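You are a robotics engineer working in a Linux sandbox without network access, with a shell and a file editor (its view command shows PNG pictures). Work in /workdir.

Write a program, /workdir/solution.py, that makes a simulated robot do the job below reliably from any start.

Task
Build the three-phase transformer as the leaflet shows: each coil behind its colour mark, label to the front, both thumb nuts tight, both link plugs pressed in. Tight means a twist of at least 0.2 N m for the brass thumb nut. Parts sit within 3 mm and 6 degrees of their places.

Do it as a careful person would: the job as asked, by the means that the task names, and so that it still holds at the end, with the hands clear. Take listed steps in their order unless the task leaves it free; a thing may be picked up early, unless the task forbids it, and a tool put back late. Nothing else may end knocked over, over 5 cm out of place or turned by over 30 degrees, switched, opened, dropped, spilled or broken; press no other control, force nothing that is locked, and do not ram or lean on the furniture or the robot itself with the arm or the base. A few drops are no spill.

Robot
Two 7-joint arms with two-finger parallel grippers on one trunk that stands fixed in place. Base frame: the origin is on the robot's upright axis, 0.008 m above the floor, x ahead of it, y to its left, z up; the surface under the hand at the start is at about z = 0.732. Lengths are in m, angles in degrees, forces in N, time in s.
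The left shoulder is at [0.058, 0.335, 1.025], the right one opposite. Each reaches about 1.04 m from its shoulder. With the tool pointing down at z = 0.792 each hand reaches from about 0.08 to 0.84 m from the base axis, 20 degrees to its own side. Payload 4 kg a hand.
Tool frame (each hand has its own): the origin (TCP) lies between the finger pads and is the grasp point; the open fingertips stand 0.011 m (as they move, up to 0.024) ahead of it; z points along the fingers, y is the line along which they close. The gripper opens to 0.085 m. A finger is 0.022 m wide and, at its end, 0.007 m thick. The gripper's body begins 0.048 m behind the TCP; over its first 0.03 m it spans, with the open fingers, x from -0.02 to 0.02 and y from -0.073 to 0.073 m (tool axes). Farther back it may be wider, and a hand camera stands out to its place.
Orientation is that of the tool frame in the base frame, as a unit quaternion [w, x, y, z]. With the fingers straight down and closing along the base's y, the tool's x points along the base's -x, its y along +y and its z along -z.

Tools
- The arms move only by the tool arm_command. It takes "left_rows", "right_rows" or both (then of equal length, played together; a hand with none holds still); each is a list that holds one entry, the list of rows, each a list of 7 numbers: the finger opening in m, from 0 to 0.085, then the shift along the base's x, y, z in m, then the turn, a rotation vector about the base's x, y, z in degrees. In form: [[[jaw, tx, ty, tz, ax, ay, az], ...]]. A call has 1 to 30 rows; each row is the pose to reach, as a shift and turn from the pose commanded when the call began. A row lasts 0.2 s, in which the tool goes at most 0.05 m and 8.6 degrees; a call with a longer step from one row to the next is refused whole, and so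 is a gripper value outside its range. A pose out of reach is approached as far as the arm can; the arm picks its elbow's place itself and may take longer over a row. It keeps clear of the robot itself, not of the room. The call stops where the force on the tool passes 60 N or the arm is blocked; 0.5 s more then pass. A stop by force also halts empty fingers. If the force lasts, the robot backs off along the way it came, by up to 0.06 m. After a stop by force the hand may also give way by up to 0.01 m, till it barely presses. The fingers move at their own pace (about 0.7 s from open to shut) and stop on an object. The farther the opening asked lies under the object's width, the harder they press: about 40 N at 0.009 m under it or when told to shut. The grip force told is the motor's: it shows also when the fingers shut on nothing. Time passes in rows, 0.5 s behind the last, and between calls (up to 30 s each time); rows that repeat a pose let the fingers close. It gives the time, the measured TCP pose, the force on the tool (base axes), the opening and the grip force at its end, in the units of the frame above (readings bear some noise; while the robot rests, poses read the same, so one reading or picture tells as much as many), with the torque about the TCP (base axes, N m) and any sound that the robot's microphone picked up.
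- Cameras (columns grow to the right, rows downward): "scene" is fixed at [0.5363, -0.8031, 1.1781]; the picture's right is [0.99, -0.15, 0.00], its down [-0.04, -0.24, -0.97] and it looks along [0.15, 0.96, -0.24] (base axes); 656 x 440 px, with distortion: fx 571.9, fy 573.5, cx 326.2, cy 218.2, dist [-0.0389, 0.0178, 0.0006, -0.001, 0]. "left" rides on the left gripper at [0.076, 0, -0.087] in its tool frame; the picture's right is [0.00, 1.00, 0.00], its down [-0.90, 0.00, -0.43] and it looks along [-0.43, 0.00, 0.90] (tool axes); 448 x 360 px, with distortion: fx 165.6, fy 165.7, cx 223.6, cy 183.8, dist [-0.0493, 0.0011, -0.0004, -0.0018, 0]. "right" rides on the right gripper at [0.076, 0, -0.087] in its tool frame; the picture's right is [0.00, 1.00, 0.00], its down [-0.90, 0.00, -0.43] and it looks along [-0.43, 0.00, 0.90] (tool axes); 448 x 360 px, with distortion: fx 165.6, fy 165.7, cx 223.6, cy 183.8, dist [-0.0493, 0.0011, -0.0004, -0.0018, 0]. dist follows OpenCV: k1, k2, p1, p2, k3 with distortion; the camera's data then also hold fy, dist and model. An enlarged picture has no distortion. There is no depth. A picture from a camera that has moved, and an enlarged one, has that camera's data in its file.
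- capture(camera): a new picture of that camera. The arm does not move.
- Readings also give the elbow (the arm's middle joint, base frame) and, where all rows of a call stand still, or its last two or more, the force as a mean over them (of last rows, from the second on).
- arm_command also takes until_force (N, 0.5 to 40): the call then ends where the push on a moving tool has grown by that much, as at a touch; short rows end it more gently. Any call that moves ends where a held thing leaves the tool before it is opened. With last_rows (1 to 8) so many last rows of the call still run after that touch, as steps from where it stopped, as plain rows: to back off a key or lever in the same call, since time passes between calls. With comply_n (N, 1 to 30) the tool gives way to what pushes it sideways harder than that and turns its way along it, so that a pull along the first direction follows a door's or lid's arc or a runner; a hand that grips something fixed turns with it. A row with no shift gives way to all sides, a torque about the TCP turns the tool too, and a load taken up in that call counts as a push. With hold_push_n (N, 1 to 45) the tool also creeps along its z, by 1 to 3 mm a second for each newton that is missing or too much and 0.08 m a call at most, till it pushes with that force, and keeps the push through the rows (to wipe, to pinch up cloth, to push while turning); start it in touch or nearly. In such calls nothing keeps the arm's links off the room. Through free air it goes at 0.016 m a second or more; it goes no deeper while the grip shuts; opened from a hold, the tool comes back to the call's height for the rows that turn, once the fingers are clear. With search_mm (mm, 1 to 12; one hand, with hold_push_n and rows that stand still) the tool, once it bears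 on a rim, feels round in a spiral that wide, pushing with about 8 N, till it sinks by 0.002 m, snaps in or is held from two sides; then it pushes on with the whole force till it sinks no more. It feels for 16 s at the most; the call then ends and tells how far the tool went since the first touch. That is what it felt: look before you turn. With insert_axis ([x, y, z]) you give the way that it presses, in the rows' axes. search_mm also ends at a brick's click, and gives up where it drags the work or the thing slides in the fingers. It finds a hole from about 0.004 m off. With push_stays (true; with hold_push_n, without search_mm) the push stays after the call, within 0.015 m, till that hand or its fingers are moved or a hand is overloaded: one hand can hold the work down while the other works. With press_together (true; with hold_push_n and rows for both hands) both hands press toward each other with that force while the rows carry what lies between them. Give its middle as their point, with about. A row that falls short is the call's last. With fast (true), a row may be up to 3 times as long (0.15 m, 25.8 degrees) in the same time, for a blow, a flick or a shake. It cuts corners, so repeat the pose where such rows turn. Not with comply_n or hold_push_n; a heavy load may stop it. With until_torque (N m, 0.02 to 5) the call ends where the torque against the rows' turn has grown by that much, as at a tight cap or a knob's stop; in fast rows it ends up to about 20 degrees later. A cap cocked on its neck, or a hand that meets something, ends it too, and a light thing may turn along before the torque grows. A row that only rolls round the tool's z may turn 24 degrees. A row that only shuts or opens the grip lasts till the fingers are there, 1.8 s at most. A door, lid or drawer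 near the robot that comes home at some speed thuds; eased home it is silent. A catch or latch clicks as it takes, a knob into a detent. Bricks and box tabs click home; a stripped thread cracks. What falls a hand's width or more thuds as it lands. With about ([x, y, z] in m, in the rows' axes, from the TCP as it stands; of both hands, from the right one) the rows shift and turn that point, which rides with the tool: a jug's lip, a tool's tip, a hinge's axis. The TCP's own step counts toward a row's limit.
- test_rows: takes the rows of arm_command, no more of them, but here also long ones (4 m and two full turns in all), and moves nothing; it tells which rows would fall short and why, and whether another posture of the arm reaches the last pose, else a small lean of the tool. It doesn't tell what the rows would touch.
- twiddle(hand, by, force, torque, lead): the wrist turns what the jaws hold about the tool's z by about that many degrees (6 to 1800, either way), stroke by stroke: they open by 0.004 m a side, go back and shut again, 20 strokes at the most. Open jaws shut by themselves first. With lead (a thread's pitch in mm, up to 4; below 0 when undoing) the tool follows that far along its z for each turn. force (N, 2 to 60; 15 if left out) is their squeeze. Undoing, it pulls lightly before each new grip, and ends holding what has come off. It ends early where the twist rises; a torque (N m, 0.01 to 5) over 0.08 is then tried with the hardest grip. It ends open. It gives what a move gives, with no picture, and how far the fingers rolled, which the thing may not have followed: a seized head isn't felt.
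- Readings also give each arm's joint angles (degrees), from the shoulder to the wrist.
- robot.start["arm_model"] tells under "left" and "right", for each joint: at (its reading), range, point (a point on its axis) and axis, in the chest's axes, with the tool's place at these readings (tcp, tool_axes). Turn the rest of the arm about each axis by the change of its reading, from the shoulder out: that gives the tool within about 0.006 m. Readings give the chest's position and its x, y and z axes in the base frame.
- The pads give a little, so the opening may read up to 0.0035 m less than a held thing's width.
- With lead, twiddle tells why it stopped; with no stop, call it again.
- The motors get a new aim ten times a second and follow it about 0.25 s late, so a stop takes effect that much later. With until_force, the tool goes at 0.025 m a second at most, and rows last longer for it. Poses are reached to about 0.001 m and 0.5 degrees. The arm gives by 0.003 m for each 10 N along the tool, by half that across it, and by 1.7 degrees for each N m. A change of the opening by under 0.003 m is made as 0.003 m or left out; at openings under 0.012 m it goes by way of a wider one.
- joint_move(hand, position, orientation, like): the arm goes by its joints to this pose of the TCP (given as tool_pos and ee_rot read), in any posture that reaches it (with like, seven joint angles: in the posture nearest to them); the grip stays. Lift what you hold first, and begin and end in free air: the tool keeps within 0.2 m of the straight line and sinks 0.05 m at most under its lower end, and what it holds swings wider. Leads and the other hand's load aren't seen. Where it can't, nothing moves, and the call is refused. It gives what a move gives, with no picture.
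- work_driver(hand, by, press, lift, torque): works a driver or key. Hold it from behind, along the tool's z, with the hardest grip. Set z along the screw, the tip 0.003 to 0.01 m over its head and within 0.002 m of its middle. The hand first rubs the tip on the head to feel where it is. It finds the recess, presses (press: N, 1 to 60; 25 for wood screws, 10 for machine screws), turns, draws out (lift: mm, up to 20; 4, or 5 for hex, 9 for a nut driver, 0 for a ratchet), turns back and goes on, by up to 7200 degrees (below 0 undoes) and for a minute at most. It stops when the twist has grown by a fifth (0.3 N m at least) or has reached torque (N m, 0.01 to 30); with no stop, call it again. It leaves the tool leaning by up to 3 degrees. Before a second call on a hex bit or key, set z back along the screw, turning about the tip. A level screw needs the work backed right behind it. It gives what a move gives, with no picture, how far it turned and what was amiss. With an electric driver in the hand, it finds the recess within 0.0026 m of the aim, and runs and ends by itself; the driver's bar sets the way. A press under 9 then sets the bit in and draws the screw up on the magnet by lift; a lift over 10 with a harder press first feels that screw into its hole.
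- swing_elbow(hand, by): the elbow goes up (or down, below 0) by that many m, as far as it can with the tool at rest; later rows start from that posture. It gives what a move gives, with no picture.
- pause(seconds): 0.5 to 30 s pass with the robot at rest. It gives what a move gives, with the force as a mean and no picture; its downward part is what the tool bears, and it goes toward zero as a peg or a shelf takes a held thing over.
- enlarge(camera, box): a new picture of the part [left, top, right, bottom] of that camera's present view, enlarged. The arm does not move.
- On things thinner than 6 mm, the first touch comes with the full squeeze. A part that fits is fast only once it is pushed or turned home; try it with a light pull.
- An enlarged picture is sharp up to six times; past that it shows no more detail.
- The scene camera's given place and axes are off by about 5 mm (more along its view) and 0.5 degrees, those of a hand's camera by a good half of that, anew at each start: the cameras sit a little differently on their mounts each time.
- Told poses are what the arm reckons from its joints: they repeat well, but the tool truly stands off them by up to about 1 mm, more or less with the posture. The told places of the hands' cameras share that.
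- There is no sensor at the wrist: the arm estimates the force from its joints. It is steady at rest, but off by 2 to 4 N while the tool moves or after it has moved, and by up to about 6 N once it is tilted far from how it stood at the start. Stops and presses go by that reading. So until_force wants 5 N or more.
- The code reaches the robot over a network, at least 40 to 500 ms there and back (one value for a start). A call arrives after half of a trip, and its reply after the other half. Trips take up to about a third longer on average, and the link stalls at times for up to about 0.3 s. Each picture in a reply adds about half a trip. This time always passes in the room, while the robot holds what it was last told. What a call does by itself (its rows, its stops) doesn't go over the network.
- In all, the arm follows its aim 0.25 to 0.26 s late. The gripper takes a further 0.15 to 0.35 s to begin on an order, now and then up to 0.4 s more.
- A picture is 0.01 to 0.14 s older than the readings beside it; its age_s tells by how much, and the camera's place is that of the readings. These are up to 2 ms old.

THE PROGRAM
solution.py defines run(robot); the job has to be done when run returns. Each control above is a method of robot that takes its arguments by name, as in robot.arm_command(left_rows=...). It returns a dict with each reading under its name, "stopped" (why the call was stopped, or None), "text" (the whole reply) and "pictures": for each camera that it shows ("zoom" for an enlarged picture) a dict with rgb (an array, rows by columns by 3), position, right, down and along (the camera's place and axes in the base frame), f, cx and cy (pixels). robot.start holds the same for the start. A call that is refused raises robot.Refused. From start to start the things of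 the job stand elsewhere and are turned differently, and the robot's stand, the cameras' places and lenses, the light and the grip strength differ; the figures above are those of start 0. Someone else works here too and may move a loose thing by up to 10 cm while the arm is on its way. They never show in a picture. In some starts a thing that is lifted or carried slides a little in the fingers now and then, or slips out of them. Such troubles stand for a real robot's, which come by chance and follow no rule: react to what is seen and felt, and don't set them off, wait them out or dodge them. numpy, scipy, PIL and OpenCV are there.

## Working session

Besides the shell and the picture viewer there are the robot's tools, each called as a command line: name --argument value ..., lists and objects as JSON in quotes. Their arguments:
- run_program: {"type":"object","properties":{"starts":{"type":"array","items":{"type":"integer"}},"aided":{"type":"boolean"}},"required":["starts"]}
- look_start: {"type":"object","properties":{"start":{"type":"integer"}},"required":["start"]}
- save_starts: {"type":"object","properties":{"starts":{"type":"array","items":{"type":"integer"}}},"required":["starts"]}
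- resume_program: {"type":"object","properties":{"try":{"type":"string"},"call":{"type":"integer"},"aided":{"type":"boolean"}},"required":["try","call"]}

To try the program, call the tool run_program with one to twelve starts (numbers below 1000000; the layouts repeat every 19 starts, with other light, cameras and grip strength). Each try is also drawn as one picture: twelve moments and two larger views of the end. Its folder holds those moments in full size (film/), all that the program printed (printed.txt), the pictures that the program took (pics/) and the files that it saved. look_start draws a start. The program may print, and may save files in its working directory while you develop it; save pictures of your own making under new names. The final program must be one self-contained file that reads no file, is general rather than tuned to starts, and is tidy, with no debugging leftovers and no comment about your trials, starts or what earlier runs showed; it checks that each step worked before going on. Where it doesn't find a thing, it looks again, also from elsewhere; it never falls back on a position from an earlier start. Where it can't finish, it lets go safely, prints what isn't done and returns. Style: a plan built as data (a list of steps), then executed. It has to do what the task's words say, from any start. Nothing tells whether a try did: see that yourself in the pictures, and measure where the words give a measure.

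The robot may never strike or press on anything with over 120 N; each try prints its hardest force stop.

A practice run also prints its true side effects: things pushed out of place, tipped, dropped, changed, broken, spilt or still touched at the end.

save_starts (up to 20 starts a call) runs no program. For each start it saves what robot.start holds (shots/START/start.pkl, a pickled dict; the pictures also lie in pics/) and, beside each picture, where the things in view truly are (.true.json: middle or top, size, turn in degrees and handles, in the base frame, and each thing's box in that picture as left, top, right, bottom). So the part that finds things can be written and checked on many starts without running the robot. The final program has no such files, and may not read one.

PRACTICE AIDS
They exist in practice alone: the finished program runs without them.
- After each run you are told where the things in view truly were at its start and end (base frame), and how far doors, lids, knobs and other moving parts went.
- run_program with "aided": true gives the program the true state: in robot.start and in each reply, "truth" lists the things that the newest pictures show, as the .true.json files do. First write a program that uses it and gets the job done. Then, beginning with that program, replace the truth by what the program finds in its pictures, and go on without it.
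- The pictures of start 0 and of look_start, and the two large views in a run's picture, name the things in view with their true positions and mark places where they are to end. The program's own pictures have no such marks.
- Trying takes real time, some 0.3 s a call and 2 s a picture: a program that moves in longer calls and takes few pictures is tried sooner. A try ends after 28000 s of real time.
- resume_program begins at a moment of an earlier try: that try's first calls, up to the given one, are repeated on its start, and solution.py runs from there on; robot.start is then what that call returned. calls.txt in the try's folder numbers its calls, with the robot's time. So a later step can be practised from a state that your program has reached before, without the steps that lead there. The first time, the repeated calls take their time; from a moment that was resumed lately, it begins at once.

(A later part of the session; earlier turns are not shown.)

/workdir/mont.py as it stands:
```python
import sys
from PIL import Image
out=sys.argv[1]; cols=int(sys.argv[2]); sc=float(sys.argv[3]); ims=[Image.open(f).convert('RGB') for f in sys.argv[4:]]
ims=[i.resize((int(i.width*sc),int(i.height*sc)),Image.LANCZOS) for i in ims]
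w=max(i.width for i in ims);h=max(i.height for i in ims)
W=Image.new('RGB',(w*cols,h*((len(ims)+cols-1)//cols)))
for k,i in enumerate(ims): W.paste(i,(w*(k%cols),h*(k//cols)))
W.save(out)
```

run_program --starts '[1019,1020,1021,1022,1023,1024,1025,48213,130577,402981,655102,917344]'

```text
start 1019: the program ran to its end; ended at 1178 s after 395 calls; force stops 0; side effects: none; picture: runs/052_start1019/film.png
truly, at the start (base frame, m): yellow coil middle [0.631, 0.465, 0.767], turned -72.0 degrees; green coil middle [0.769, 0.428, 0.767], turned -27.0 degrees; red coil middle [0.513, 0.473, 0.767], turned -71.0 degrees; iron yoke middle [0.605, 0.586, 0.753], turned -146.0 degrees; clamp bar middle [0.819, 0.225, 0.748], turned -63.0 degrees; brass thumb nut middle [0.701, 0.106, 0.749], turned -86.0 degrees; link plug middle [0.6, 0.112, 0.767], turned -83.0 degrees; brass thumb nut middle [0.765, 0.075, 0.749], turned 153.0 degrees; link plug middle [0.649, 0.118, 0.767], turned -83.0 degrees; green terminal block middle [0.603, -0.001, 0.756], turned -77.0 degrees; orange plug-in relay middle [0.611, -0.067, 0.761], turned -89.0 degrees; blue plug-in relay middle [0.618, -0.13, 0.761], turned -75.0 degrees; orange terminal block middle [0.675, 0.007, 0.756], turned -90.0 degrees; blue plug-in relay middle [0.682, -0.058, 0.761], turned -78.0 degrees; orange plug-in relay middle [0.69, -0.122, 0.761], turned -93.0 degrees; fuse cartridge middle [0.747, 0.014, 0.766], turned -83.0 degrees
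truly, at the end (base frame, m): yellow coil middle [0.641, 0.366, 0.805], turned -83.0 degrees; green coil middle [0.648, 0.304, 0.805], turned -83.0 degrees; red coil middle [0.655, 0.243, 0.805], turned -83.0 degrees; iron yoke middle [0.648, 0.304, 0.847], turned 97.0 degrees; clamp bar middle [0.649, 0.304, 0.856], turned -83.0 degrees; brass thumb nut middle [0.636, 0.4, 0.872], turned 50.0 degrees; link plug middle [0.575, 0.322, 0.777], turned 97.0 degrees; brass thumb nut middle [0.659, 0.208, 0.872], turned 13.0 degrees; link plug middle [0.581, 0.269, 0.777], turned -83.0 degrees; green practice plug middle [0.147, 0.713, 0.747], turned 7.0 degrees; transformer base middle [0.628, 0.302, 0.808], turned -83.0 degrees
The transformer is built.

start 1020: the program ran to its end; ended at 1902 s after 984 calls; force stops 0; side effects: none; picture: runs/052_start1020/film.png
truly, at the start (base frame, m): yellow coil middle [0.587, 0.461, 0.76], turned -79.0 degrees; green coil middle [0.726, 0.49, 0.76], turned -77.0 degrees; red coil middle [0.508, 0.463, 0.76], turned -93.0 degrees; iron yoke middle [0.389, 0.419, 0.746], turned -38.0 degrees; clamp bar middle [0.726, 0.332, 0.741], turned -63.0 degrees; brass thumb nut middle [0.758, 0.108, 0.742], turned -107.0 degrees; link plug middle [0.551, 0.06, 0.76], turned -85.0 degrees; brass thumb nut middle [0.678, 0.01, 0.742], turned -81.0 degrees; link plug middle [0.601, 0.064, 0.76], turned -85.0 degrees; green terminal block middle [0.551, -0.054, 0.749], turned -79.0 degrees; transformer base middle [0.584, 0.249, 0.801], turned -85.0 degrees; orange plug-in relay middle [0.557, -0.119, 0.754], turned -91.0 degrees; orange terminal block middle [0.623, -0.047, 0.749], turned -92.0 degrees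; blue plug-in relay middle [0.563, -0.183, 0.754], turned -77.0 degrees; blue plug-in relay middle [0.629, -0.113, 0.754], turned -80.0 degrees
truly, at the end (base frame, m): yellow coil middle [0.654, 0.505, 0.76], turned -80.0 degrees; green coil middle [0.604, 0.25, 0.798], turned -85.0 degrees; red coil middle [0.597, 0.312, 0.798], turned -85.0 degrees; iron yoke middle [0.389, 0.419, 0.746], turned -38.0 degrees; clamp bar middle [0.726, 0.332, 0.741], turned -63.0 degrees; brass thumb nut middle [0.758, 0.108, 0.742], turned -107.0 degrees; link plug middle [0.551, 0.06, 0.76], turned -85.0 degrees; brass thumb nut middle [0.678, 0.01, 0.742], turned -81.0 degrees; link plug middle [0.601, 0.064, 0.76], turned -85.0 degrees; green practice plug middle [0.114, 0.672, 0.74], turned 5.0 degrees; transformer base middle [0.584, 0.249, 0.801], turned -85.0 degrees
Could not put the yellow coil on its limb: the fingers missed the yellow coil
Could not put the green coil on its limb: a move ended early (stopped in row 21 (left hand): the held thing left the tool; the commanded pose is now the measured one)
Could not put the red coil on its limb: no loose red coil is in sight
Could not put the red coil on its limb: no loose red coil is in sight
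Could not put the red coil on its limb: no loose red coil is in sight
Could not put the red coil on its limb: there is no way to take the red coil
Could not put the red coil on its limb: no loose red coil is in sight
Could not put the red coil on its limb: no loose red coil is in sight
Could not put the red coil on its limb: no loose red coil is in sight
Could not put the red coil on its limb: no loose red coil is in sight
Could not put the red coil on its limb: there is no way to take the red coil
Could not put the red coil on its limb: no loose red coil is in sight
Could not put the red coil on its limb: no loose red coil is in sight
Could not put the red coil on its limb: no loose red coil is in sight
Not done: put the red coil on its limb; lay the yoke on the limbs; put the clamp bar over the yoke; put the left thumb nut on its stud; run the left thumb nut down; put the right thumb nut on its stud; run the right thumb nut down; tighten the right thumb nut; tighten the left thumb nut; make sure that the right thumb nut is still tight; make sure that the left thumb nut is still tight; find the plugs' holder; press the left link plug in; press the right link plug in

start 1021: the program ran to its end; ended at 1471 s after 510 calls; force stops 0; side effects: none; picture: runs/052_start1021/film.png
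truly, at the start (base frame, m): yellow coil middle [0.671, 0.582, 0.757], turned -75.0 degrees; green coil middle [0.745, 0.603, 0.757], turned -158.0 degrees; red coil middle [0.548, 0.532, 0.757], turned 12.0 degrees; iron yoke middle [0.671, 0.754, 0.743], turned -31.0 degrees; clamp bar middle [0.833, 0.459, 0.739], turned 109.0 degrees; brass thumb nut middle [0.81, 0.302, 0.739], turned -132.0 degrees; link plug middle [0.682, 0.175, 0.746], turned 69.0 degrees; brass thumb nut middle [0.825, 0.19, 0.739], turned -71.0 degrees; link plug middle [0.715, 0.199, 0.758], turned -80.0 degrees; transformer base middle [0.685, 0.382, 0.799], turned -80.0 degrees; green terminal block middle [0.675, 0.078, 0.746], turned -74.0 degrees; orange plug-in relay middle [0.686, 0.013, 0.752], turned -86.0 degrees; blue plug-in relay middle [0.696, -0.05, 0.752], turned -72.0 degrees
truly, at the end (base frame, m): yellow coil middle [0.695, 0.446, 0.795], turned -81.0 degrees; green coil middle [0.704, 0.385, 0.795], turned -81.0 degrees; red coil middle [0.715, 0.323, 0.795], turned -81.0 degrees; iron yoke middle [0.703, 0.385, 0.837], turned -81.0 degrees; clamp bar middle [0.704, 0.386, 0.847], turned 99.0 degrees; brass thumb nut middle [0.688, 0.481, 0.862], turned 36.0 degrees; link plug middle [0.64, 0.347, 0.768], turned 100.0 degrees; brass thumb nut middle [0.72, 0.289, 0.862], turned 11.0 degrees; link plug middle [0.631, 0.4, 0.768], turned -81.0 degrees
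Could not put the yellow coil on its limb: the yellow coil isn't seen under the fingers
Could not put the right thumb nut on its stud: a move ended early (stopped in row 6 (left hand): the held thing left the tool; the commanded pose is now the measured one)
Could not put the right thumb nut on its stud: a move ended early (stopped in row 6 (left hand): the held thing left the tool; the commanded pose is now the measured one)
The transformer is built.

start 1022: the program ran to its end; ended at 1217 s after 445 calls; force stops 0; side effects: none; picture: runs/052_start1022/film.png
truly, at the start (base frame, m): yellow coil middle [0.642, 0.484, 0.773], turned -72.0 degrees; green coil middle [0.782, 0.437, 0.773], turned -77.0 degrees; red coil middle [0.546, 0.469, 0.773], turned -20.0 degrees; iron yoke middle [0.443, 0.37, 0.759], turned 65.0 degrees; clamp bar middle [0.768, 0.227, 0.755], turned 85.0 degrees; brass thumb nut middle [0.674, 0.04, 0.755], turned 133.0 degrees; link plug middle [0.471, 0.104, 0.754], turned 26.0 degrees; brass thumb nut middle [0.757, 0.072, 0.755], turned -89.0 degrees; link plug middle [0.615, 0.063, 0.774], turned -89.0 degrees; blue plug-in relay middle [0.558, -0.181, 0.768], turned -81.0 degrees; orange plug-in relay middle [0.629, -0.18, 0.768], turned -99.0 degrees; transformer base middle [0.613, 0.248, 0.815], turned -89.0 degrees; fuse cartridge middle [0.702, -0.179, 0.772], turned -89.0 degrees; burnt coil middle [0.614, -0.837, 0.764], turned -81.0 degrees; orange plug-in relay middle [0.557, -0.117, 0.768], turned -95.0 degrees
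truly, at the end (base frame, m): yellow coil middle [0.633, 0.31, 0.811], turned -89.0 degrees; green coil middle [0.634, 0.248, 0.811], turned -89.0 degrees; red coil middle [0.635, 0.186, 0.811], turned -89.0 degrees; iron yoke middle [0.634, 0.247, 0.853], turned 90.0 degrees; clamp bar middle [0.634, 0.248, 0.863], turned 90.0 degrees; brass thumb nut middle [0.634, 0.151, 0.878], turned -32.0 degrees; link plug middle [0.563, 0.22, 0.784], turned 91.0 degrees; brass thumb nut middle [0.633, 0.345, 0.878], turned 55.0 degrees; link plug middle [0.563, 0.274, 0.784], turned -89.0 degrees; green practice plug middle [0.18, 0.708, 0.754], turned 1.0 degrees
Could not put the red coil on its limb: the red coil isn't seen under the fingers
Could not lay the yoke on the limbs: the fingers met something on their way to the iron yoke
The transformer is built.

start 1023: the program ran to its end; ended at 1099 s after 393 calls; force stops 0; side effects: none; picture: runs/052_start1023/film.png
truly, at the start (base frame, m): yellow coil middle [0.673, 0.573, 0.758], turned 2.0 degrees; green coil middle [0.818, 0.593, 0.758], turned -37.0 degrees; red coil middle [0.484, 0.414, 0.758], turned -101.0 degrees; iron yoke middle [0.54, 0.606, 0.744], turned -167.0 degrees; clamp bar middle [0.825, 0.422, 0.739], turned 73.0 degrees; brass thumb nut middle [0.769, 0.163, 0.74], turned -93.0 degrees; link plug middle [0.662, 0.161, 0.758], turned -79.0 degrees; brass thumb nut middle [0.856, 0.207, 0.74], turned -136.0 degrees; link plug middle [0.711, 0.17, 0.758], turned -79.0 degrees; green terminal block middle [0.673, 0.048, 0.747], turned -73.0 degrees; orange plug-in relay middle [0.686, -0.017, 0.752], turned -85.0 degrees; blue plug-in relay middle [0.698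, -0.08, 0.752], turned -71.0 degrees; transformer base middle [0.677, 0.352, 0.799], turned -79.0 degrees
truly, at the end (base frame, m): yellow coil middle [0.686, 0.416, 0.796], turned -79.0 degrees; green coil middle [0.697, 0.356, 0.796], turned -79.0 degrees; red coil middle [0.708, 0.295, 0.796], turned -79.0 degrees; iron yoke middle [0.697, 0.355, 0.838], turned 101.0 degrees; clamp bar middle [0.698, 0.355, 0.847], turned -79.0 degrees; brass thumb nut middle [0.679, 0.451, 0.863], turned 41.0 degrees; link plug middle [0.633, 0.316, 0.768], turned 101.0 degrees; brass thumb nut middle [0.715, 0.26, 0.863], turned -88.0 degrees; link plug middle [0.623, 0.369, 0.768], turned -79.0 degrees; green practice plug middle [0.17, 0.729, 0.738], turned 11.0 degrees
The transformer is built.

start 1024: the program ran to its end; ended at 1453 s after 528 calls; force stops 0; side effects: none; picture: runs/052_start1024/film.png
truly, at the start (base frame, m): yellow coil middle [0.749, 0.332, 0.768], turned 164.0 degrees; green coil middle [0.86, 0.212, 0.768], turned -60.0 degrees; red coil middle [0.601, 0.32, 0.768], turned -144.0 degrees; iron yoke middle [0.731, 0.443, 0.754], turned 0.0 degrees; clamp bar middle [0.835, 0.021, 0.75], turned -99.0 degrees; brass thumb nut middle [0.723, -0.044, 0.75], turned -105.0 degrees; link plug middle [0.602, -0.045, 0.769], turned -101.0 degrees; brass thumb nut middle [0.746, -0.122, 0.75], turned -74.0 degrees; link plug middle [0.651, -0.054, 0.769], turned -101.0 degrees; green terminal block middle [0.572, -0.155, 0.757], turned -95.0 degrees; orange plug-in relay middle [0.559, -0.219, 0.763], turned -107.0 degrees; blue plug-in relay middle [0.548, -0.282, 0.763], turned -93.0 degrees; orange terminal block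 middle [0.642, -0.168, 0.757], turned -108.0 degrees; blue plug-in relay middle [0.63, -0.233, 0.763], turned -96.0 degrees; orange plug-in relay middle [0.619, -0.296, 0.763], turned -111.0 degrees; fuse cartridge middle [0.714, -0.183, 0.767], turned -101.0 degrees
truly, at the end (base frame, m): yellow coil middle [0.716, 0.184, 0.806], turned -101.0 degrees; green coil middle [0.705, 0.123, 0.806], turned -101.0 degrees; red coil middle [0.694, 0.063, 0.806], turned -100.0 degrees; iron yoke middle [0.705, 0.123, 0.848], turned -101.0 degrees; clamp bar middle [0.706, 0.123, 0.858], turned -101.0 degrees; brass thumb nut middle [0.723, 0.219, 0.873], turned 168.0 degrees; link plug middle [0.641, 0.163, 0.779], turned 79.0 degrees; brass thumb nut middle [0.687, 0.028, 0.873], turned 106.0 degrees; link plug middle [0.631, 0.11, 0.779], turned -101.0 degrees; green practice plug middle [0.349, 0.663, 0.749], turned -11.0 degrees; blue plug-in relay middle [0.548, -0.282, 0.763], turned -93.0 degrees; orange plug-in relay middle [0.619, -0.296, 0.763], turned -111.0 degrees; orange plug-in relay middle [0.559, -0.219, 0.763], turned -107.0 degrees
Could not put the yellow coil on its limb: a move ended early (stopped in row 11 (left hand): the held thing left the tool; the commanded pose is now the measured one)
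Could not put the green coil on its limb: the fingers missed the green coil
Could not put the green coil on its limb: a move ended early (stopped in row 5 (left hand): the held thing left the tool; the commanded pose is now the measured one)
The transformer is built.

start 1025: the program ran to its end; ended at 1447 s after 575 calls; force stops 0; side effects: none; picture: runs/052_start1025/film.png
truly, at the start (base frame, m): yellow coil middle [0.561, 0.427, 0.762], turned -95.0 degrees; green coil middle [0.742, 0.39, 0.762], turned -74.0 degrees; red coil middle [0.407, 0.281, 0.762], turned -84.0 degrees; iron yoke middle [0.682, 0.266, 0.748], turned 95.0 degrees; clamp bar middle [0.754, 0.228, 0.744], turned -79.0 degrees; brass thumb nut middle [0.625, 0.012, 0.744], turned -82.0 degrees; link plug middle [0.501, 0.028, 0.745], turned -87.0 degrees; brass thumb nut middle [0.697, 0.03, 0.744], turned -104.0 degrees; link plug middle [0.575, 0.038, 0.763], turned -85.0 degrees; transformer base middle [0.56, 0.222, 0.804], turned -85.0 degrees; green terminal block middle [0.525, -0.079, 0.751], turned -79.0 degrees; orange plug-in relay middle [0.53, -0.145, 0.757], turned -91.0 degrees; orange terminal block middle [0.596, -0.073, 0.751], turned -92.0 degrees; blue plug-in relay middle [0.536, -0.209, 0.757], turned -77.0 degrees; blue plug-in relay middle [0.602, -0.139, 0.757], turned -80.0 degrees; orange plug-in relay middle [0.607, -0.203, 0.757], turned -95.0 degrees
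truly, at the end (base frame, m): yellow coil middle [0.574, 0.286, 0.8], turned -85.0 degrees; green coil middle [0.58, 0.224, 0.8], turned -85.0 degrees; red coil middle [0.584, 0.162, 0.8], turned -85.0 degrees; iron yoke middle [0.58, 0.224, 0.842], turned 95.0 degrees; clamp bar middle [0.58, 0.224, 0.852], turned -85.0 degrees; brass thumb nut middle [0.588, 0.127, 0.867], turned -153.0 degrees; link plug middle [0.512, 0.191, 0.773], turned 95.0 degrees; brass thumb nut middle [0.572, 0.321, 0.867], turned 159.0 degrees; link plug middle [0.508, 0.245, 0.773], turned -85.0 degrees; blue plug-in relay middle [0.536, -0.209, 0.757], turned -77.0 degrees
Could not lay the yoke on the limbs: the fingers missed the iron yoke
Could not lay the yoke on the limbs: the fingers missed the iron yoke
Could not put the right thumb nut on its stud: a move ended early (stopped in row 5 (left hand): the held thing left the tool; the commanded pose is now the measured one)
Could not put the right thumb nut on its stud: a move ended early (stopped in row 6 (left hand): the held thing left the tool; the commanded pose is now the measured one)
The transformer is built.

start 48213: the program ran to its end; ended at 1312 s after 453 calls; force stops 0; side effects: none; picture: runs/052_start48213/film.png
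truly, at the start (base frame, m): yellow coil middle [0.76, 0.231, 0.759], turned -94.0 degrees; green coil middle [0.843, 0.172, 0.759], turned -106.0 degrees; red coil middle [0.522, 0.184, 0.759], turned -102.0 degrees; iron yoke middle [0.508, 0.043, 0.745], turned 113.0 degrees; clamp bar middle [0.834, 0.011, 0.741], turned -120.0 degrees; brass thumb nut middle [0.714, -0.1, 0.741], turned 178.0 degrees; link plug middle [0.589, -0.093, 0.76], turned -104.0 degrees; brass thumb nut middle [0.753, -0.148, 0.741], turned -76.0 degrees; link plug middle [0.672, -0.115, 0.742], turned -100.0 degrees; transformer base middle [0.682, 0.075, 0.801], turned -104.0 degrees; green terminal block middle [0.552, -0.2, 0.748], turned -98.0 degrees; orange plug-in relay middle [0.536, -0.264, 0.754], turned -110.0 degrees; orange terminal block middle [0.622, -0.218, 0.748], turned -111.0 degrees; blue plug-in relay middle [0.521, -0.327, 0.754], turned -96.0 degrees; blue plug-in relay middle [0.606, -0.282, 0.754], turned -99.0 degrees; orange plug-in relay middle [0.591, -0.344, 0.754], turned -114.0 degrees
truly, at the end (base frame, m): yellow coil middle [0.716, 0.13, 0.797], turned -104.0 degrees; green coil middle [0.701, 0.07, 0.797], turned -104.0 degrees; red coil middle [0.687, 0.01, 0.797], turned -104.0 degrees; iron yoke middle [0.702, 0.07, 0.839], turned 76.0 degrees; clamp bar middle [0.702, 0.07, 0.849], turned -104.0 degrees; brass thumb nut middle [0.678, -0.024, 0.864], turned 114.0 degrees; link plug middle [0.639, 0.113, 0.77], turned 76.0 degrees; brass thumb nut middle [0.724, 0.164, 0.864], turned 43.0 degrees; link plug middle [0.626, 0.06, 0.77], turned 76.0 degrees; green practice plug middle [0.376, 0.628, 0.739], turned -14.0 degrees; blue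 plug-in relay middle [0.521, -0.327, 0.754], turned -96.0 degrees; orange plug-in relay middle [0.591, -0.344, 0.754], turned -114.0 degrees; orange plug-in relay middle [0.536, -0.264, 0.754], turned -110.0 degrees; blue plug-in relay middle [0.606, -0.282, 0.754], turned -99.0 degrees; fuse cartridge middle [0.662, -0.361, 0.758], turned -104.0 degrees
The transformer is built.

start 130577: the program ran to its end; ended at 1041 s after 391 calls; force stops 0; side effects: none; picture: runs/052_start130577/film.png
truly, at the start (base frame, m): yellow coil middle [0.594, 0.419, 0.764], turned -78.0 degrees; green coil middle [0.722, 0.356, 0.764], turned -85.0 degrees; red coil middle [0.465, 0.379, 0.764], turned 40.0 degrees; iron yoke middle [0.698, 0.5, 0.75], turned 13.0 degrees; clamp bar middle [0.693, 0.144, 0.745], turned -91.0 degrees; brass thumb nut middle [0.64, -0.001, 0.746], turned -99.0 degrees; link plug middle [0.523, 0.016, 0.764], turned -89.0 degrees; brass thumb nut middle [0.746, 0.027, 0.746], turned -107.0 degrees; link plug middle [0.573, 0.017, 0.764], turned -89.0 degrees; blue plug-in relay middle [0.517, -0.227, 0.758], turned -81.0 degrees; transformer base middle [0.57, 0.202, 0.805], turned -89.0 degrees; orange plug-in relay middle [0.589, -0.226, 0.758], turned -99.0 degrees; fuse cartridge middle [0.662, -0.225, 0.763], turned -89.0 degrees; orange plug-in relay middle [0.516, -0.163, 0.758], turned -95.0 degrees; burnt coil middle [0.576, -0.883, 0.755], turned -81.0 degrees; blue plug-in relay middle [0.588, -0.162, 0.758], turned -84.0 degrees
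truly, at the end (base frame, m): yellow coil middle [0.59, 0.264, 0.802], turned -89.0 degrees; green coil middle [0.591, 0.202, 0.802], turned -89.0 degrees; red coil middle [0.591, 0.14, 0.802], turned -89.0 degrees; iron yoke middle [0.591, 0.202, 0.844], turned -89.0 degrees; clamp bar middle [0.591, 0.202, 0.853], turned -89.0 degrees; brass thumb nut middle [0.589, 0.299, 0.869], turned 156.0 degrees; link plug middle [0.52, 0.228, 0.775], turned 91.0 degrees; brass thumb nut middle [0.592, 0.105, 0.869], turned 72.0 degrees; link plug middle [0.521, 0.174, 0.775], turned -89.0 degrees; blue plug-in relay middle [0.517, -0.227, 0.758], turned -81.0 degrees
The transformer is built.

start 402981: the program ran to its end; ended at 1240 s after 459 calls; force stops 0; side effects: none; picture: runs/052_start402981/film.png
truly, at the start (base frame, m): yellow coil middle [0.76, 0.231, 0.761], turned -94.0 degrees; green coil middle [0.843, 0.172, 0.761], turned -106.0 degrees; red coil middle [0.522, 0.184, 0.761], turned -102.0 degrees; iron yoke middle [0.508, 0.043, 0.747], turned 113.0 degrees; clamp bar middle [0.834, 0.011, 0.742], turned -120.0 degrees; brass thumb nut middle [0.714, -0.1, 0.743], turned 178.0 degrees; link plug middle [0.589, -0.093, 0.761], turned -104.0 degrees; brass thumb nut middle [0.753, -0.148, 0.743], turned -76.0 degrees; link plug middle [0.672, -0.115, 0.743], turned -100.0 degrees; orange plug-in relay middle [0.536, -0.264, 0.755], turned -110.0 degrees; green terminal block middle [0.552, -0.2, 0.75], turned -98.0 degrees; blue plug-in relay middle [0.521, -0.327, 0.755], turned -96.0 degrees; blue plug-in relay middle [0.606, -0.282, 0.755], turned -99.0 degrees; orange terminal block middle [0.622, -0.218, 0.75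], turned -111.0 degrees; orange plug-in relay middle [0.591, -0.344, 0.755], turned -114.0 degrees; fuse cartridge middle [0.692, -0.237, 0.76], turned -104.0 degrees
truly, at the end (base frame, m): yellow coil middle [0.716, 0.13, 0.799], turned -104.0 degrees; green coil middle [0.702, 0.069, 0.799], turned -104.0 degrees; red coil middle [0.687, 0.01, 0.799], turned -104.0 degrees; iron yoke middle [0.701, 0.069, 0.841], turned 76.0 degrees; clamp bar middle [0.701, 0.07, 0.85], turned -104.0 degrees; brass thumb nut middle [0.724, 0.164, 0.866], turned -167.0 degrees; link plug middle [0.639, 0.113, 0.772], turned 76.0 degrees; brass thumb nut middle [0.678, -0.024, 0.866], turned -64.0 degrees; link plug middle [0.626, 0.06, 0.772], turned 76.0 degrees; green practice plug middle [0.376, 0.628, 0.741], turned -14.0 degrees; blue plug-in relay middle [0.521, -0.327, 0.755], turned -96.0 degrees; orange plug-in relay middle [0.591, -0.344, 0.755], turned -114.0 degrees; orange plug-in relay middle [0.536, -0.264, 0.755], turned -110.0 degrees; blue plug-in relay middle [0.606, -0.282, 0.755], turned -99.0 degrees; fuse cartridge middle [0.662, -0.361, 0.76], turned -104.0 degrees
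The transformer is built.

start 655102: the program ran to its end; ended at 1404 s after 589 calls; force stops 0; side effects: none; picture: runs/052_start655102/film.png
truly, at the start (base frame, m): yellow coil middle [0.565, 0.49, 0.768], turned -94.0 degrees; green coil middle [0.657, 0.499, 0.768], turned -124.0 degrees; red coil middle [0.456, 0.418, 0.768], turned -103.0 degrees; iron yoke middle [0.577, 0.649, 0.754], turned 105.0 degrees; clamp bar middle [0.708, 0.245, 0.749], turned -95.0 degrees; brass thumb nut middle [0.618, 0.068, 0.75], turned 151.0 degrees; link plug middle [0.513, 0.058, 0.768], turned -87.0 degrees; brass thumb nut middle [0.715, 0.044, 0.75], turned -89.0 degrees; link plug middle [0.563, 0.061, 0.768], turned -87.0 degrees; green terminal block middle [0.509, -0.055, 0.757], turned -81.0 degrees; orange plug-in relay middle [0.513, -0.121, 0.762], turned -93.0 degrees; blue plug-in relay middle [0.517, -0.185, 0.762], turned -79.0 degrees; orange terminal block middle [0.581, -0.051, 0.757], turned -94.0 degrees; blue plug-in relay middle [0.585, -0.117, 0.762], turned -82.0 degrees; transformer base middle [0.552, 0.246, 0.809], turned -87.0 degrees; orange plug-in relay middle [0.588, -0.181, 0.762], turned -97.0 degrees
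truly, at the end (base frame, m): yellow coil middle [0.569, 0.309, 0.806], turned -87.0 degrees; green coil middle [0.572, 0.247, 0.806], turned -87.0 degrees; red coil middle [0.575, 0.185, 0.806], turned -87.0 degrees; iron yoke middle [0.573, 0.246, 0.848], turned -87.0 degrees; clamp bar middle [0.574, 0.247, 0.857], turned -87.0 degrees; brass thumb nut middle [0.567, 0.344, 0.873], turned -73.0 degrees; link plug middle [0.504, 0.216, 0.779], turned 93.0 degrees; brass thumb nut middle [0.578, 0.15, 0.873], turned 134.0 degrees; link plug middle [0.501, 0.27, 0.778], turned -87.0 degrees; transformer base middle [0.552, 0.246, 0.809], turned -87.0 degrees; green practice plug middle [0.098, 0.685, 0.748], turned 3.0 degrees
Could not press the left link plug in: no loose link plug is in sight
Could not press the right link plug in: no loose link plug is in sight
The transformer is built.

start 917344: the program ran to its end; ended at 1291 s after 437 calls; force stops 0; side effects: none; picture: runs/052_start917344/film.png
truly, at the start (base frame, m): yellow coil middle [0.648, 0.367, 0.757], turned -102.0 degrees; green coil middle [0.764, 0.365, 0.757], turned -118.0 degrees; red coil middle [0.421, 0.316, 0.757], turned -52.0 degrees; iron yoke middle [0.788, 0.461, 0.743], turned -152.0 degrees; clamp bar middle [0.712, 0.201, 0.738], turned -92.0 degrees; brass thumb nut middle [0.686, 0.057, 0.739], turned -96.0 degrees; link plug middle [0.529, -0.013, 0.757], turned -92.0 degrees; brass thumb nut middle [0.684, -0.012, 0.739], turned -98.0 degrees; link plug middle [0.606, -0.008, 0.743], turned 54.0 degrees; green terminal block middle [0.515, -0.125, 0.746], turned -86.0 degrees; orange plug-in relay middle [0.512, -0.191, 0.751], turned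 -98.0 degrees; orange terminal block middle [0.587, -0.128, 0.746], turned -99.0 degrees; blue plug-in relay middle [0.51, -0.255, 0.751], turned -84.0 degrees; transformer base middle [0.587, 0.17, 0.798], turned -92.0 degrees; blue plug-in relay middle [0.584, -0.194, 0.751], turned -87.0 degrees; orange plug-in relay middle [0.582, -0.258, 0.751], turned -102.0 degrees
truly, at the end (base frame, m): yellow coil middle [0.609, 0.232, 0.795], turned -92.0 degrees; green coil middle [0.607, 0.169, 0.795], turned -92.0 degrees; red coil middle [0.605, 0.107, 0.795], turned -93.0 degrees; iron yoke middle [0.607, 0.169, 0.837], turned 88.0 degrees; clamp bar middle [0.607, 0.169, 0.846], turned -92.0 degrees; brass thumb nut middle [0.603, 0.073, 0.862], turned -3.0 degrees; link plug middle [0.538, 0.199, 0.767], turned 88.0 degrees; brass thumb nut middle [0.61, 0.266, 0.862], turned 168.0 degrees; link plug middle [0.536, 0.145, 0.767], turned 88.0 degrees; green practice plug middle [0.176, 0.651, 0.737], turned -2.0 degrees; blue plug-in relay middle [0.51, -0.255, 0.751], turned -84.0 degrees; orange plug-in relay middle [0.582, -0.258, 0.751], turned -102.0 degrees
Could not put the yellow coil on its limb: the yellow coil isn't seen under the fingers
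The transformer is built.
```

```bash
cd /workdir && cat pp.sh; ls runs/052_start1020/pics | grep png | head -50 | tr '\n' ' '; sed -n 36,110p runs/052_start1020/calls.txt | tr '\n' ';'
```

```text
#!/bin/bash
# pp.sh RUN cols scale n1 n2 ... (n = picture count from the log)
r=$1; c=$2; s=$3; shift 3; fs=""
for n in "$@"; do fs="$fs $(ls -v runs/$r/pics/*zoom.png | sed -n ${n}p)"; done
python3 mont.py tmp/a.png $c $s $fs
000_left.png 000_right.png 000_scene.png 006_zoom.png 009_zoom.png 013_zoom.png 016_zoom.png 020_zoom.png 023_zoom.png 027_zoom.png 031_zoom.png 035_zoom.png 038_zoom.png 042_zoom.png 046_zoom.png 050_zoom.png 053_zoom.png 057_zoom.png 068_zoom.png 072_zoom.png 076_zoom.png 086_zoom.png 087_zoom.png 088_zoom.png 090_zoom.png 091_zoom.png 092_zoom.png 099_zoom.png 1002_zoom.png 1005_zoom.png 1008_zoom.png 1011_zoom.png 1014_zoom.png 1017_zoom.png 1020_zoom.png 1023_zoom.png 1026_zoom.png 1029_zoom.png 1032_zoom.png 1035_zoom.png 1039_zoom.png 103_zoom.png 1042_zoom.png 1045_zoom.png 106_zoom.png 110_zoom.png 123_zoom.png 127_zoom.png 130_zoom.png 134_zoom.png 36 55.5 s test_rows;37 60.7 s arm_command;38 61.1 s enlarge;39 64.5 s test_rows;40 67.5 s arm_command;41 67.9 s enlarge;42 68.6 s test_rows;43 71.2 s arm_command;44 71.6 s enlarge;45 80.6 s test_rows;46 85.3 s arm_command;47 85.8 s enlarge;48 87.7 s arm_command;49 92.0 s arm_command;50 94.0 s arm_command;51 96.1 s arm_command;52 98.1 s arm_command;53 98.7 s test_rows;54 102.9 s arm_command;55 103.4 s enlarge;56 104.1 s test_rows;57 106.6 s arm_command;58 107.1 s enlarge;59 111.3 s test_rows;60 115.4 s arm_command;61 115.9 s enlarge;62 117.8 s arm_command;63 122.1 s arm_command;64 124.2 s arm_command;65 127.0 s arm_command;66 127.5 s test_rows;67 132.1 s arm_command;68 132.6 s enlarge;69 133.2 s enlarge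;70 134.5 s enlarge;71 137.4 s arm_command;72 137.8 s enlarge;73 138.5 s enlarge;74 139.8 s enlarge;75 141.6 s arm_command;76 146.1 s arm_command;77 148.0 s arm_command;78 150.0 s arm_command;79 150.4 s enlarge;80 151.7 s test_rows;81 156.1 s arm_command;82 156.5 s enlarge;83 157.2 s test_rows;84 159.8 s arm_command;85 160.2 s enlarge;86 177.1 s test_rows;87 179.9 s arm_command;88 180.3 s enlarge;89 182.4 s arm_command;90 187.1 s arm_command;91 189.3 s arm_command;92 192.0 s arm_command;93 192.6 s test_rows;94 197.8 s arm_command;95 199.8 s arm_command;96 201.9 s arm_command;97 202.4 s test_rows;98 205.2 s arm_command;99 205.6 s enlarge;100 206.3 s test_rows;101 208.9 s arm_command;102 209.4 s enlarge;103 213.1 s test_rows;104 216.4 s arm_command;105 216.8 s enlarge;106 217.6 s test_rows;107 221.1 s arm_command;108 221.6 s enlarge;109 239.2 s test_rows;110 244.7 s arm_command;
```

```bash
cd /workdir && cat dev.py | head -150; cat xlib.py | head -80
```

```text
# ---- development harness (not part of the final program) ----
import pickle as _pk, traceback as _tb, time as _time
np.set_printoptions(precision=1, suppress=True, linewidth=220)
_MODEL={"left": {"at": [4.45, 16.89, 36.57, 84.08, -10.02, 82.26, -147.75], "range": [[-175.0, 175.0], [-126.0, 126.0], [-175.0, 175.0], [2.0, 145.0], [-175.0, 175.0], [-117.0, 117.0], [-175.0, 175.0]], "point": [[0.06, 0.33, -0.1284], [0.0604, 0.3354, 0.0], [0.1218, 0.337, 0.2013], [0.186, 0.3269, 0.4015], [0.3639, 0.4318, 0.3726], [0.4527, 0.4877, 0.3585], [0.453, 0.4877, 0.191]], "axis": [[0.0, 0.0, -1.0], [0.0775, 0.997, 0.0], [0.2896, -0.0225, 0.9569], [-0.5061, 0.845, 0.1731], [0.8379, 0.5292, -0.1335], [-0.5339, 0.8455, 0.0006], [0.0008, 0.0012, -1.0]], "slides": [False, False, False, False, False, False, False], "tcp": [0.4531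, 0.4879, 0.049], "tool_axes": [[-1.0, -0.0003, -0.0008], [-0.0003, 1.0, 0.0012], [0.0008, 0.0012, -1.0]]}, "right": {"at": [9.55, 29.19, 47.87, 83.72, -21.74, 76.73, -140.36], "range": [[-175.0, 175.0], [-126.0, 126.0], [-175.0, 175.0], [2.0, 145.0], [-175.0, 175.0], [-117.0, 117.0], [-175.0, 175.0]], "point": [[0.06, -0.33, -0.1284], [0.0609, -0.3353, 0.0], [0.1631, -0.3246, 0.1837], [0.2677, -0.3026, 0.365], [0.4271, -0.4273, 0.3148], [0.5066, -0.493, 0.2905], [0.5065, -0.493, 0.123]], "axis": [[0.0, 0.0, 1.0], [-0.166, 0.9861, 0.0], [-0.4809, -0.081, -0.873], [0.5272, 0.7689, -0.3617], [-0.749, 0.6215, 0.2297], [0.6384, 0.7697, -0.0013], [0.001, 0.0009, 1.0]], "slides": [False, False, False, False, False, False, False], "tcp": [0.5064, -0.4931, -0.019], "tool_axes": [[-1.0, 0.0005, 0.001], [0.0005, 1.0, -0.0009], [-0.001, -0.0009, -1.0]]}}
_LOG=[]; _S=dict(n=0,pic=0,truth={},t=0)
def _log(*a): _LOG.append(f"[{_S['n']} p{_S['pic']} t{_S['t']:.0f}] "+' '.join(str(x) for x in a)); open('log.txt','a').write(_LOG[-1]+'\n')
def _md(s): return np.r_[s[:3]*1e3,np.degrees(s[3:])]
class _Robot:
    def __init__(s,r):
        s.r=r; s.start=r.start; s.Refused=r.Refused
        if r.start['time']>0:
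            w=r.start['left_grip_width']; st=dict(r.arm_command(left_rows=[[[min(w+.01,.085),0,0,.02*k,0,0,0] for k in [0,0,0,*range(9),8]]]))
            st['pictures']={c:r.capture(camera=c)['pictures'][c] for c in('left','right')}
            st['arm_model']=_MODEL; s.start=st
    def __getattr__(s,name):
        def call(**k):
            try: r=getattr(s.r,name)(**k)
            except s.Refused as e: _log('REFUSED',name,e); raise
            _S['n']+=1; _S['pic']+=len(r.get('pictures') or ()); _S['t']=r.get('time',_S['t'])
            for nm in {t['name'] for t in r.get('truth') or []}:
                if r.get('pictures'): _S['truth'][nm]=[t for t in r['truth'] if t['name']==nm]
            side=k.get('hand') or ('left' if 'left_rows' in k else 'right')
            extra={a:b for a,b in r.items() if a not in s.start and a not in('truth',) and 'allow' not in a and 'stop' not in a and not a.startswith(('left_','right_')) and name!='enlarge' and a!='every row is in reach'}
            opts={a:b for a,b in k.items() if 'rows' not in a}
            if name not in('enlarge','capture') and (opts and opts!={'until_force':8} or r.get('stopped') or extra):
                _log(' ',name,opts,'| stop:',str(r.get('stopped')).split('; the commanded')[0].replace('the force on the tool changed by as much as was asked','TOUCH').replace('stopped in ',''),'|',extra or '',np.array(r.get(side+'_tool_pos',0))*1e3,'F',r.get(side+'_contact_force'),'M',r.get(side+'_moment'),'w',r.get(side+'_grip_width'),r.get(side+'_grip_force'))
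            if side+'_joint angles' in r and name!='enlarge': open('joints.txt','a').write(f"{_S['n']} {name} {side} {r[side+'_joint angles']} {r[side+'_tool_pos']}\n")
            if name=='twiddle' and r.get('stopped'): _log('   TEXT',[l for l in r['text'].split('\n') if not l.startswith(('left','right','chest','time'))])
            return r
        return call
def _vs(kind,frame):
    m=apply(frame,kind.shape.middle); ts=[t for nm,l in _S['truth'].items() if nm.endswith(kind.name) for t in l]
    if not ts: return f'at {m*1e3} yaw {heading(frame[:3,0]):.0f} tilt {tilt(frame):.0f}'
    t=min(ts,key=lambda t:norm(m-t['centre'])); return f"at {m*1e3} err {(m-t['centre'])*1e3} dyaw {wrap(heading(frame[:3,0])-t['yaw']):.0f} tilt {tilt(frame):.0f}/{t['tilt']}"
_KIND={id(k.shape):k for k in [*COILS.values(),IRON_YOKE,CLAMP_BAR,THUMB_NUT,LINK_PLUG,PLUG_HOLDER]}
def _dump(tag,views,**k):
    _pk.dump(dict(views=[dict(rgb=v.rgb,focus=v.focus,centre=v.centre,size=v.size,told=v.told,opening=v.opening) for v in views],eye=dict(mount=views[0].eye.mount,correction=views[0].eye.correction,tint=views[0].eye.tint),truth=_S['truth'],**k),open(f"{tag}_{_S['n']:04d}_{len(_LOG)}.pkl",'wb'))
def _wrap(owner,name,after):
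    f=owner[name] if isinstance(owner,dict) else getattr(owner,name)
    def g(*a,**k):
        t0=_time.process_time(); r=f(*a,**k); _S['dt']=_time.process_time()-t0; after(r,*a,**k); return r
    owner.__setitem__(name,g) if isinstance(owner,dict) else setattr(owner,name,g)
def _a(r,views,kind,spot,level,blockers,*a): _log('recognise',kind.name,f'{r[1]:.2f} col {colour_fit(views,kind.shape,r[0]):.2f}',_vs(kind,r[0])); _dump('rec',views,kind=kind.name,spot=spot,level=level,blockers=blockers,result=r)
_wrap(globals(),'recognise',_a)
def _a(r,views,shape,guess,slack,blockers):
    if any(f.name=='recognise' for f in _tb.extract_stack()): return
    k=_KIND[id(shape)]; T=inv(views[0].tool); _log('follow',k.name,f'{r[1]:.2f} col {colour_fit(views,shape,r[0]):.2f}','step(tool)',_md(step_between(T@guess@shift(*shape.middle),T@r[0]@shift(*shape.middle))),_vs(k,r[0])); _dump('fol',views,kind=k.name,guess=guess,slack=slack,blockers=blockers,result=r)
_wrap(globals(),'follow',_a)
def _a(r,views,shape,guess,slack,blockers,*a,**k):
    if shape is BASE and not k: _log('   base',f'{r[1]:.2f}',np.round(_md(step_between(guess,r[0])),2).tolist())
_wrap(globals(),'fit_edges',_a)
_wrap(globals(),'fit_mount',lambda r,views,eye,base,b:_log('mount',eye.side,np.round(_md(step_between(np.eye(4),eye.correction)),2).tolist(),'base',r[:3,3]*1e3,round(heading(r[:3,0]),1),round(tilt(r),2)))
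def _a(r,step,hands,bench,part,m,gap):
    if r is None: _log('leg NONE',gap); return
    d=lambda T:f"lean {180-tilt(T):.0f} roll {wrap(lean_and_yaw(T)[1]-r.hand.bearing(T[:3,3])):.0f}"
    _log('leg',r.hand.side,'last' if r.last else f'via {r.end[:3,3]*1e3} tilt {tilt(r.end):.0f}','tips',apply(r.hold,(0,0,fingertip(r.width)))*1e3,'w',r.width,'| pick',d(r.start@r.hold),f'tipped {apart(r.start,part.frame)[1]:.0f}','| put',d(r.end@r.hold),f"{_S['dt']:.1f}s")
    k,c=bench.reliefs(); cv2.imwrite(f"relief_{_S['n']:04d}.png",np.uint8(np.clip(np.dstack([k.heights[::2,::2]*0+(k.heights[::2,::2]>0)*255,k.heights[::2,::2]*1800,np.sqrt(c.heights/.27)*255]),0,255))[::-1])
_wrap(globals(),'plan_leg',_a); _wrap(globals(),'plan_pinch',lambda r,*a,f=_a:(_log('PINCH'),f(r,None,*a)))
_wrap(globals(),'plan_shove',lambda r,h,b,p,m:_log('shove',r[0][:3,3]*1e3,r[1][:3,3]*1e3,'part',p.middle*1e3,f"{_S['dt']:.1f}s"))
_wrap(Arm,'sink',lambda r,s,g,f:_log(f'sink {f} gap {r*1e3:.1f}',s.force))
_wrap(Screw,'centre',lambda r,*a:_log(f'nut gap {r*1e3:.1f}'))
_wrap(Fit,'sits',lambda r,s,b,*a:norm((inv(b.base@s.seat)@s.part.frame)[:3,3])<.02 and _log('sits',r,_md(step_between(np.eye(4),inv(b.base@s.seat)@s.part.frame))))
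_wrap(Worker,'survey',lambda r,s:_log('survey'))
_wrap(Arm,'grip',lambda r,s,o:_log('grip',round(o*1e3,1),'->',round(s.opening*1e3,1),s.read('grip_force'),'F',s.force))
_wrap(Arm,'untwist',lambda r,s:_log('UNTWIST',s.side,s.read('joint angles')))
_wrap(Bench,'disown',lambda r,s,p:_log('DISOWN',p.kind.name,_vs(p.kind,p.frame)))
_wrap(globals(),'plan_pass',lambda r,roll,h,b,p,m,g:_log('PASS',round(tilt(roll)),r and (r.hand.side,r.hold[:3,3]*1e3,r.end[:3,3]*1e3)))
_wrap(globals(),'settle',lambda r,views,kind,*a:len(views)>2 and _log('inspect',kind.name,f'{r[1]:.2f}',_vs(kind,r[0])))
_wrap(Worker,'examine',lambda r,s,k,p:r is None and _log('nothing at',p*1e3))
_pc=np.percentile
def _a(r,view,yoke):
    along, across = np.meshgrid(np.arange(-48, 48, 0.5), np.arange(-8, 8, 0.25))
    top = sample(np.float32(view.rgb).mean(2), view.project(apply(yoke, np.dstack([along, across, np.full_like(along, 24)]) * MM))).reshape(64, 8, -1).mean(2) + 1
    _log('sheets',r,np.abs(np.hanning(64) * np.exp(1j * np.pi * across[:, 0]) / 16 @ (top / top.mean(0) - 1))*1e3)
_wrap(globals(),'shows_sheets',_a)
_co=carry_out
def carry_out(worker,step,*a):
    _log('=====',step.text); return _co(worker,step,*a)
_print=print
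def print(*a): _log('PRINT',*a)
ONLY=None
_mp=make_plan
def make_plan():
    P=_mp()
    if not ONLY: return P
    def fake(s):
        def do(w):
            if isinstance(s,Fit) and s.kind is not THUMB_NUT and FAKE: w.bench.parts.append(Part(s.kind,w.bench.base@s.seat,True))
        return Look('skip',do)
    return [s if any(o in s.text for o in ONLY+('transformer base',)) else fake(s) for s in P]
_run=run
def run(robot):
    t0=_time.time()
    try: _run(_Robot(robot))
    except Exception: _log(_tb.format_exc())
    _print(_LOG[-1][-300:],'| setbacks',sum('Could not' in l for l in _LOG),'real',round(_time.time()-t0))
_press=Arm.press
def _p(s,g,f):
    tr=[]; play=s.play; p0=s.pose; f0=s.force
    def pl(*a,**k):
        r=play(*a,**k); d=s.force-f0; tr.append(f"{d[2]:.0f}({norm(d[:2]):.0f},{norm((s.pose-p0)[:2,3])*1e3:.1f})>{(s.pose-g)[2,3]*1e3:.1f}"+'*'*('snap' in str(s.reading.get('heard')))); return r
    s.play=pl
    try: _press(s,g,f)
    finally: del s.play
    _log('PRESS','top' if s.jaw==0 else 'grip',' '.join(tr))
Arm.press=_p
import numpy as np, pickle, time, os
from scipy.spatial.transform import Rotation as Rot, Slerp
from PIL import Image
def q2R(q): return Rot.from_quat([q[1],q[2],q[3],q[0]]).as_matrix()
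def R2q(R):
    x,y,z,w=Rot.from_matrix(R).as_quat(); return [w,x,y,z]
def Rz(a): return Rot.from_euler('z',a,degrees=True).as_matrix()
def Ry(a): return Rot.from_euler('y',a,degrees=True).as_matrix()
def Rx(a): return Rot.from_euler('x',a,degrees=True).as_matrix()
DOWN=np.diag([-1.,1,-1])
class H:
    def __init__(s,robot,side):
        s.r=robot; s.side=side; s.last=robot.start; s.jaw=0.085; s.n=0
        s.p=np.array(s.last[side+'_tool_pos']); s.R=q2R(s.last[side+'_ee_rot'])
    def sync(s):
        s.p=np.array(s.last[s.side+'_tool_pos']); s.R=q2R(s.last[s.side+'_ee_rot'])
    def go(s,p=None,R=None,jaw=None,step=0.04,ang=8,hold=0,**kw):
        p=s.p if p is None else np.array(p,float); R=s.R if R is None else R
        if jaw is not None: s.jaw=jaw
        rv=Rot.from_matrix(R@s.R.T).as_rotvec(degrees=True); d=p-s.p
        n=int(max(1,np.ceil(np.linalg.norm(d)/step),np.ceil(np.linalg.norm(rv)/ang)))
        k=0
        while k<n:
            m=min(30-hold,n-k)
            rows=[[s.jaw,*(d*(i+1)/n),*(rv*(i+1)/n)] for i in range(m)]
            k+=m
            if k==n: rows+= [rows[-1]]*hold
            s.last=s.r.arm_command(**{s.side+'_rows':[[list(map(float,r)) for r in rows]]},**kw)
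            if s.last['stopped']:
                print('STOPPED',s.last['stopped']); s.sync(); return s.last
        s.p=p;s.R=R
        return s.last
    def show(s,tag=''):
        l=s.last;k=s.side
        print(tag,'t',l['time'],'cmd',np.round(s.p,4),'pos',l[k+'_tool_pos'],'rerr',np.round(Rot.from_matrix(q2R(l[k+'_ee_rot'])@s.R.T).as_rotvec(degrees=True),2),'F',l[k+'_contact_force'],'M',l[k+'_moment'],'w',l[k+'_grip_width'],l[k+'_grip_force'],'J',l[k+'_joint angles'])
    def save(s,name,r,key):
        pic=r['pictures'][key]
        pickle.dump({k:v for k,v in r.items() if k!='pictures'}|{'pic':pic},open(name+'.pkl','wb'))
        Image.fromarray(pic['rgb']).save(name+'.png'); return pic
    def cap(s,name,cam=None):
        cam=cam or s.side
        return s.save(name,s.r.capture(camera=cam),cam)
    def zoom(s,name,box,cam=None):
        return s.save(name,s.r.enlarge(camera=cam or s.side,box=[int(b) for b in box]),'zoom')
def proj(pic,P):
    d=np.atleast_2d(P)-pic['position']; z=d@pic['along']; x=d@pic['right']/z; y=d@pic['down']/z
    if pic.get('dist') is not None:
        k1,k2,p1,p2,k3=pic['dist']; r2=x*x+y*y; g=1+k1*r2+k2*r2*r2
        x,y=x*g+2*p1*x*y+p2*(r2+2*x*x),y*g+p1*(r2+2*y*y)+2*p2*x*y
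    return np.c_[pic['cx']+pic['f']*x,pic['cy']+pic.get('fy',pic['f'])*y]
SH=np.array([0.058,0.335,1.025])
def wrap(a): return (a+180)%360-180
def azim(p): return np.degrees(np.arctan2(p[1]-SH[1],p[0]-SH[0]))
def split(R):
    z=R[:,2]; ax=np.cross([0,0,-1.],z); n=np.linalg.norm(ax)
    lean=ax/n*np.arctan2(n,-z[2]) if n>1e-9 else np.zeros(3)
    x=Rot.from_rotvec(-lean).apply(R[:,0])
    return lean,np.degrees(np.arctan2(x[1],x[0]))
FLIP=np.diag([1.,-1,-1])
def join(lean,yaw): return Rot.from_rotvec(lean).as_matrix()@Rz(yaw)@FLIP
def tool(yaw,pitch=0): return Rz(yaw)@Ry(pitch)@FLIP
class A(H):
    def mv(s,p=None,R=None,jaw=None,step=0.04,ang=8,hold=0,phi=None,**kw):
        s.sync(); p0,R0=s.p,s.R
        p=p0 if p is None else np.array(p,float); R=R0 if R is None else R
        if jaw is not None: s.jaw=jaw
        l0,y0=split(R0); l1,y1=split(R)
        J=s.last[s.side+'_joint angles']
        f0=wrap(y0-azim(p0))
        if hasattr(s,'phi'): f0=s.phi+wrap(f0-s.phi)
        else: f0=-J[6]+wrap(f0+J[6])
        f1=wrap(y1-azim(p))
        if phi is not None: f1=phi+wrap(f1-phi)
        s.phi=f1
        y0=f0+azim(p0); y1=f1+azim(p)
        n=int(max(1,np.ceil(np.linalg.norm(p-p0)/step),np.ceil((abs(y1-y0)+np.degrees(np.linalg.norm(l1-l0)))/ang)))
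        P=[(p0+(p-p0)*t,join(l0+(l1-l0)*t,y0+(y1-y0)*t)) for t in np.arange(1,n+1)/n]
        P+=[P[-1]]*hold
        while P:
            rows=[[s.jaw,*(a-s.p),*Rot.from_matrix(b@s.R.T).as_rotvec(degrees=True)] for a,b in P[:21]]; P=P[21:]
```

```bash
cd /workdir && ./pp.sh 052_start1020 3 0.45 13 14 15 16 17 18
```

```text
(no output)
```

View /workdir/tmp/a.png

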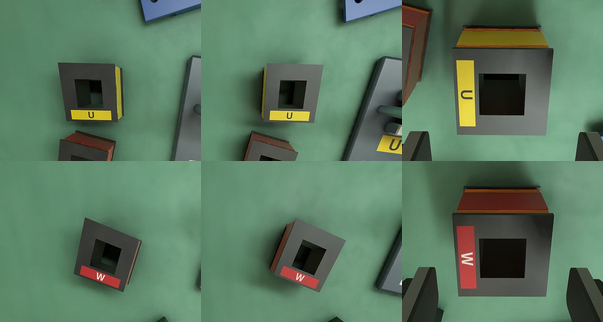

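```bash
cd /workdir && ls runs | cut -d_ -f1 | uniq | tr '\n' ' '; ls runs/*/rec_*.pkl | wc -l; ls runs/*/fol_*.pkl | wc -l; head -40 t20.py; nproc; df -h . | tail -1
```

```text
016 017 018 019 020 021 022 023 024 025 026 027 028 029 030 031 032 033 034 035 036 037 038 039 040 041 042 043 050 051 052 6448
6363
from off import *
R={}
for s in [*range(500,618),403,410]:
    try: st=pickle.load(open(f'shots/{s}/start.pkl','rb'))
    except Exception: continue
    rgb=st['pictures']['left']['rgb']; t=mat_tint([rgb]); c=classify(rgb,t)[COLOURS.index('mat')]>.9
    c=cv2.erode(np.uint8(c),np.ones((7,7)))>0; g=rgb[...,1].astype(np.float32)
    noise=np.std((g-cv2.GaussianBlur(g,(0,0),1.5))[c]); hsv=cv2.cvtColor(rgb,cv2.COLOR_RGB2HSV)
    gr=lambda s_:np.percentile(np.hypot(cv2.Sobel(cv2.GaussianBlur(g,(0,0),s_),-1,1,0),cv2.Sobel(cv2.GaussianBlur(g,(0,0),s_),-1,0,1)),99)
    sc=st['pictures']['scene']['rgb']
    R[s]=dict(hi=np.percentile(g[c],97),lo=np.percentile(g[c],10),med=np.median(g[c]),r=t[0],b=t[2],rb=t[0]/t[2],noise=noise/np.median(g[c])*100,sharp=gr(.3)/gr(2),range=np.percentile(g[c],97)/np.percentile(g[c],10))
for k in R[500]:
    o=sorted(R,key=lambda s:R[s][k]); f=lambda s:f'{s}:{R[s][k]:.3g}'
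    print(k,*map(f,o[:4]),'... med',f(o[len(o)//2]),'...',*map(f,o[-4:]),'|',f(403),f(410))
2
/dev/vda        252G   18G   64G  22% /
```

```bash
cd /workdir && ls -v runs/052_start655102/pics/*zoom.png | wc -l; awk '{if($4=="enlarge")n++; if($4=="twiddle")t=n} END{print t,n}' runs/052_start655102/calls.txt; awk '{if($4=="enlarge")n++; if($4=="twiddle"&&!t)t=n} END{print t,n}' runs/052_start1025/calls.txt
```

```text
191
104 191
100 184
```

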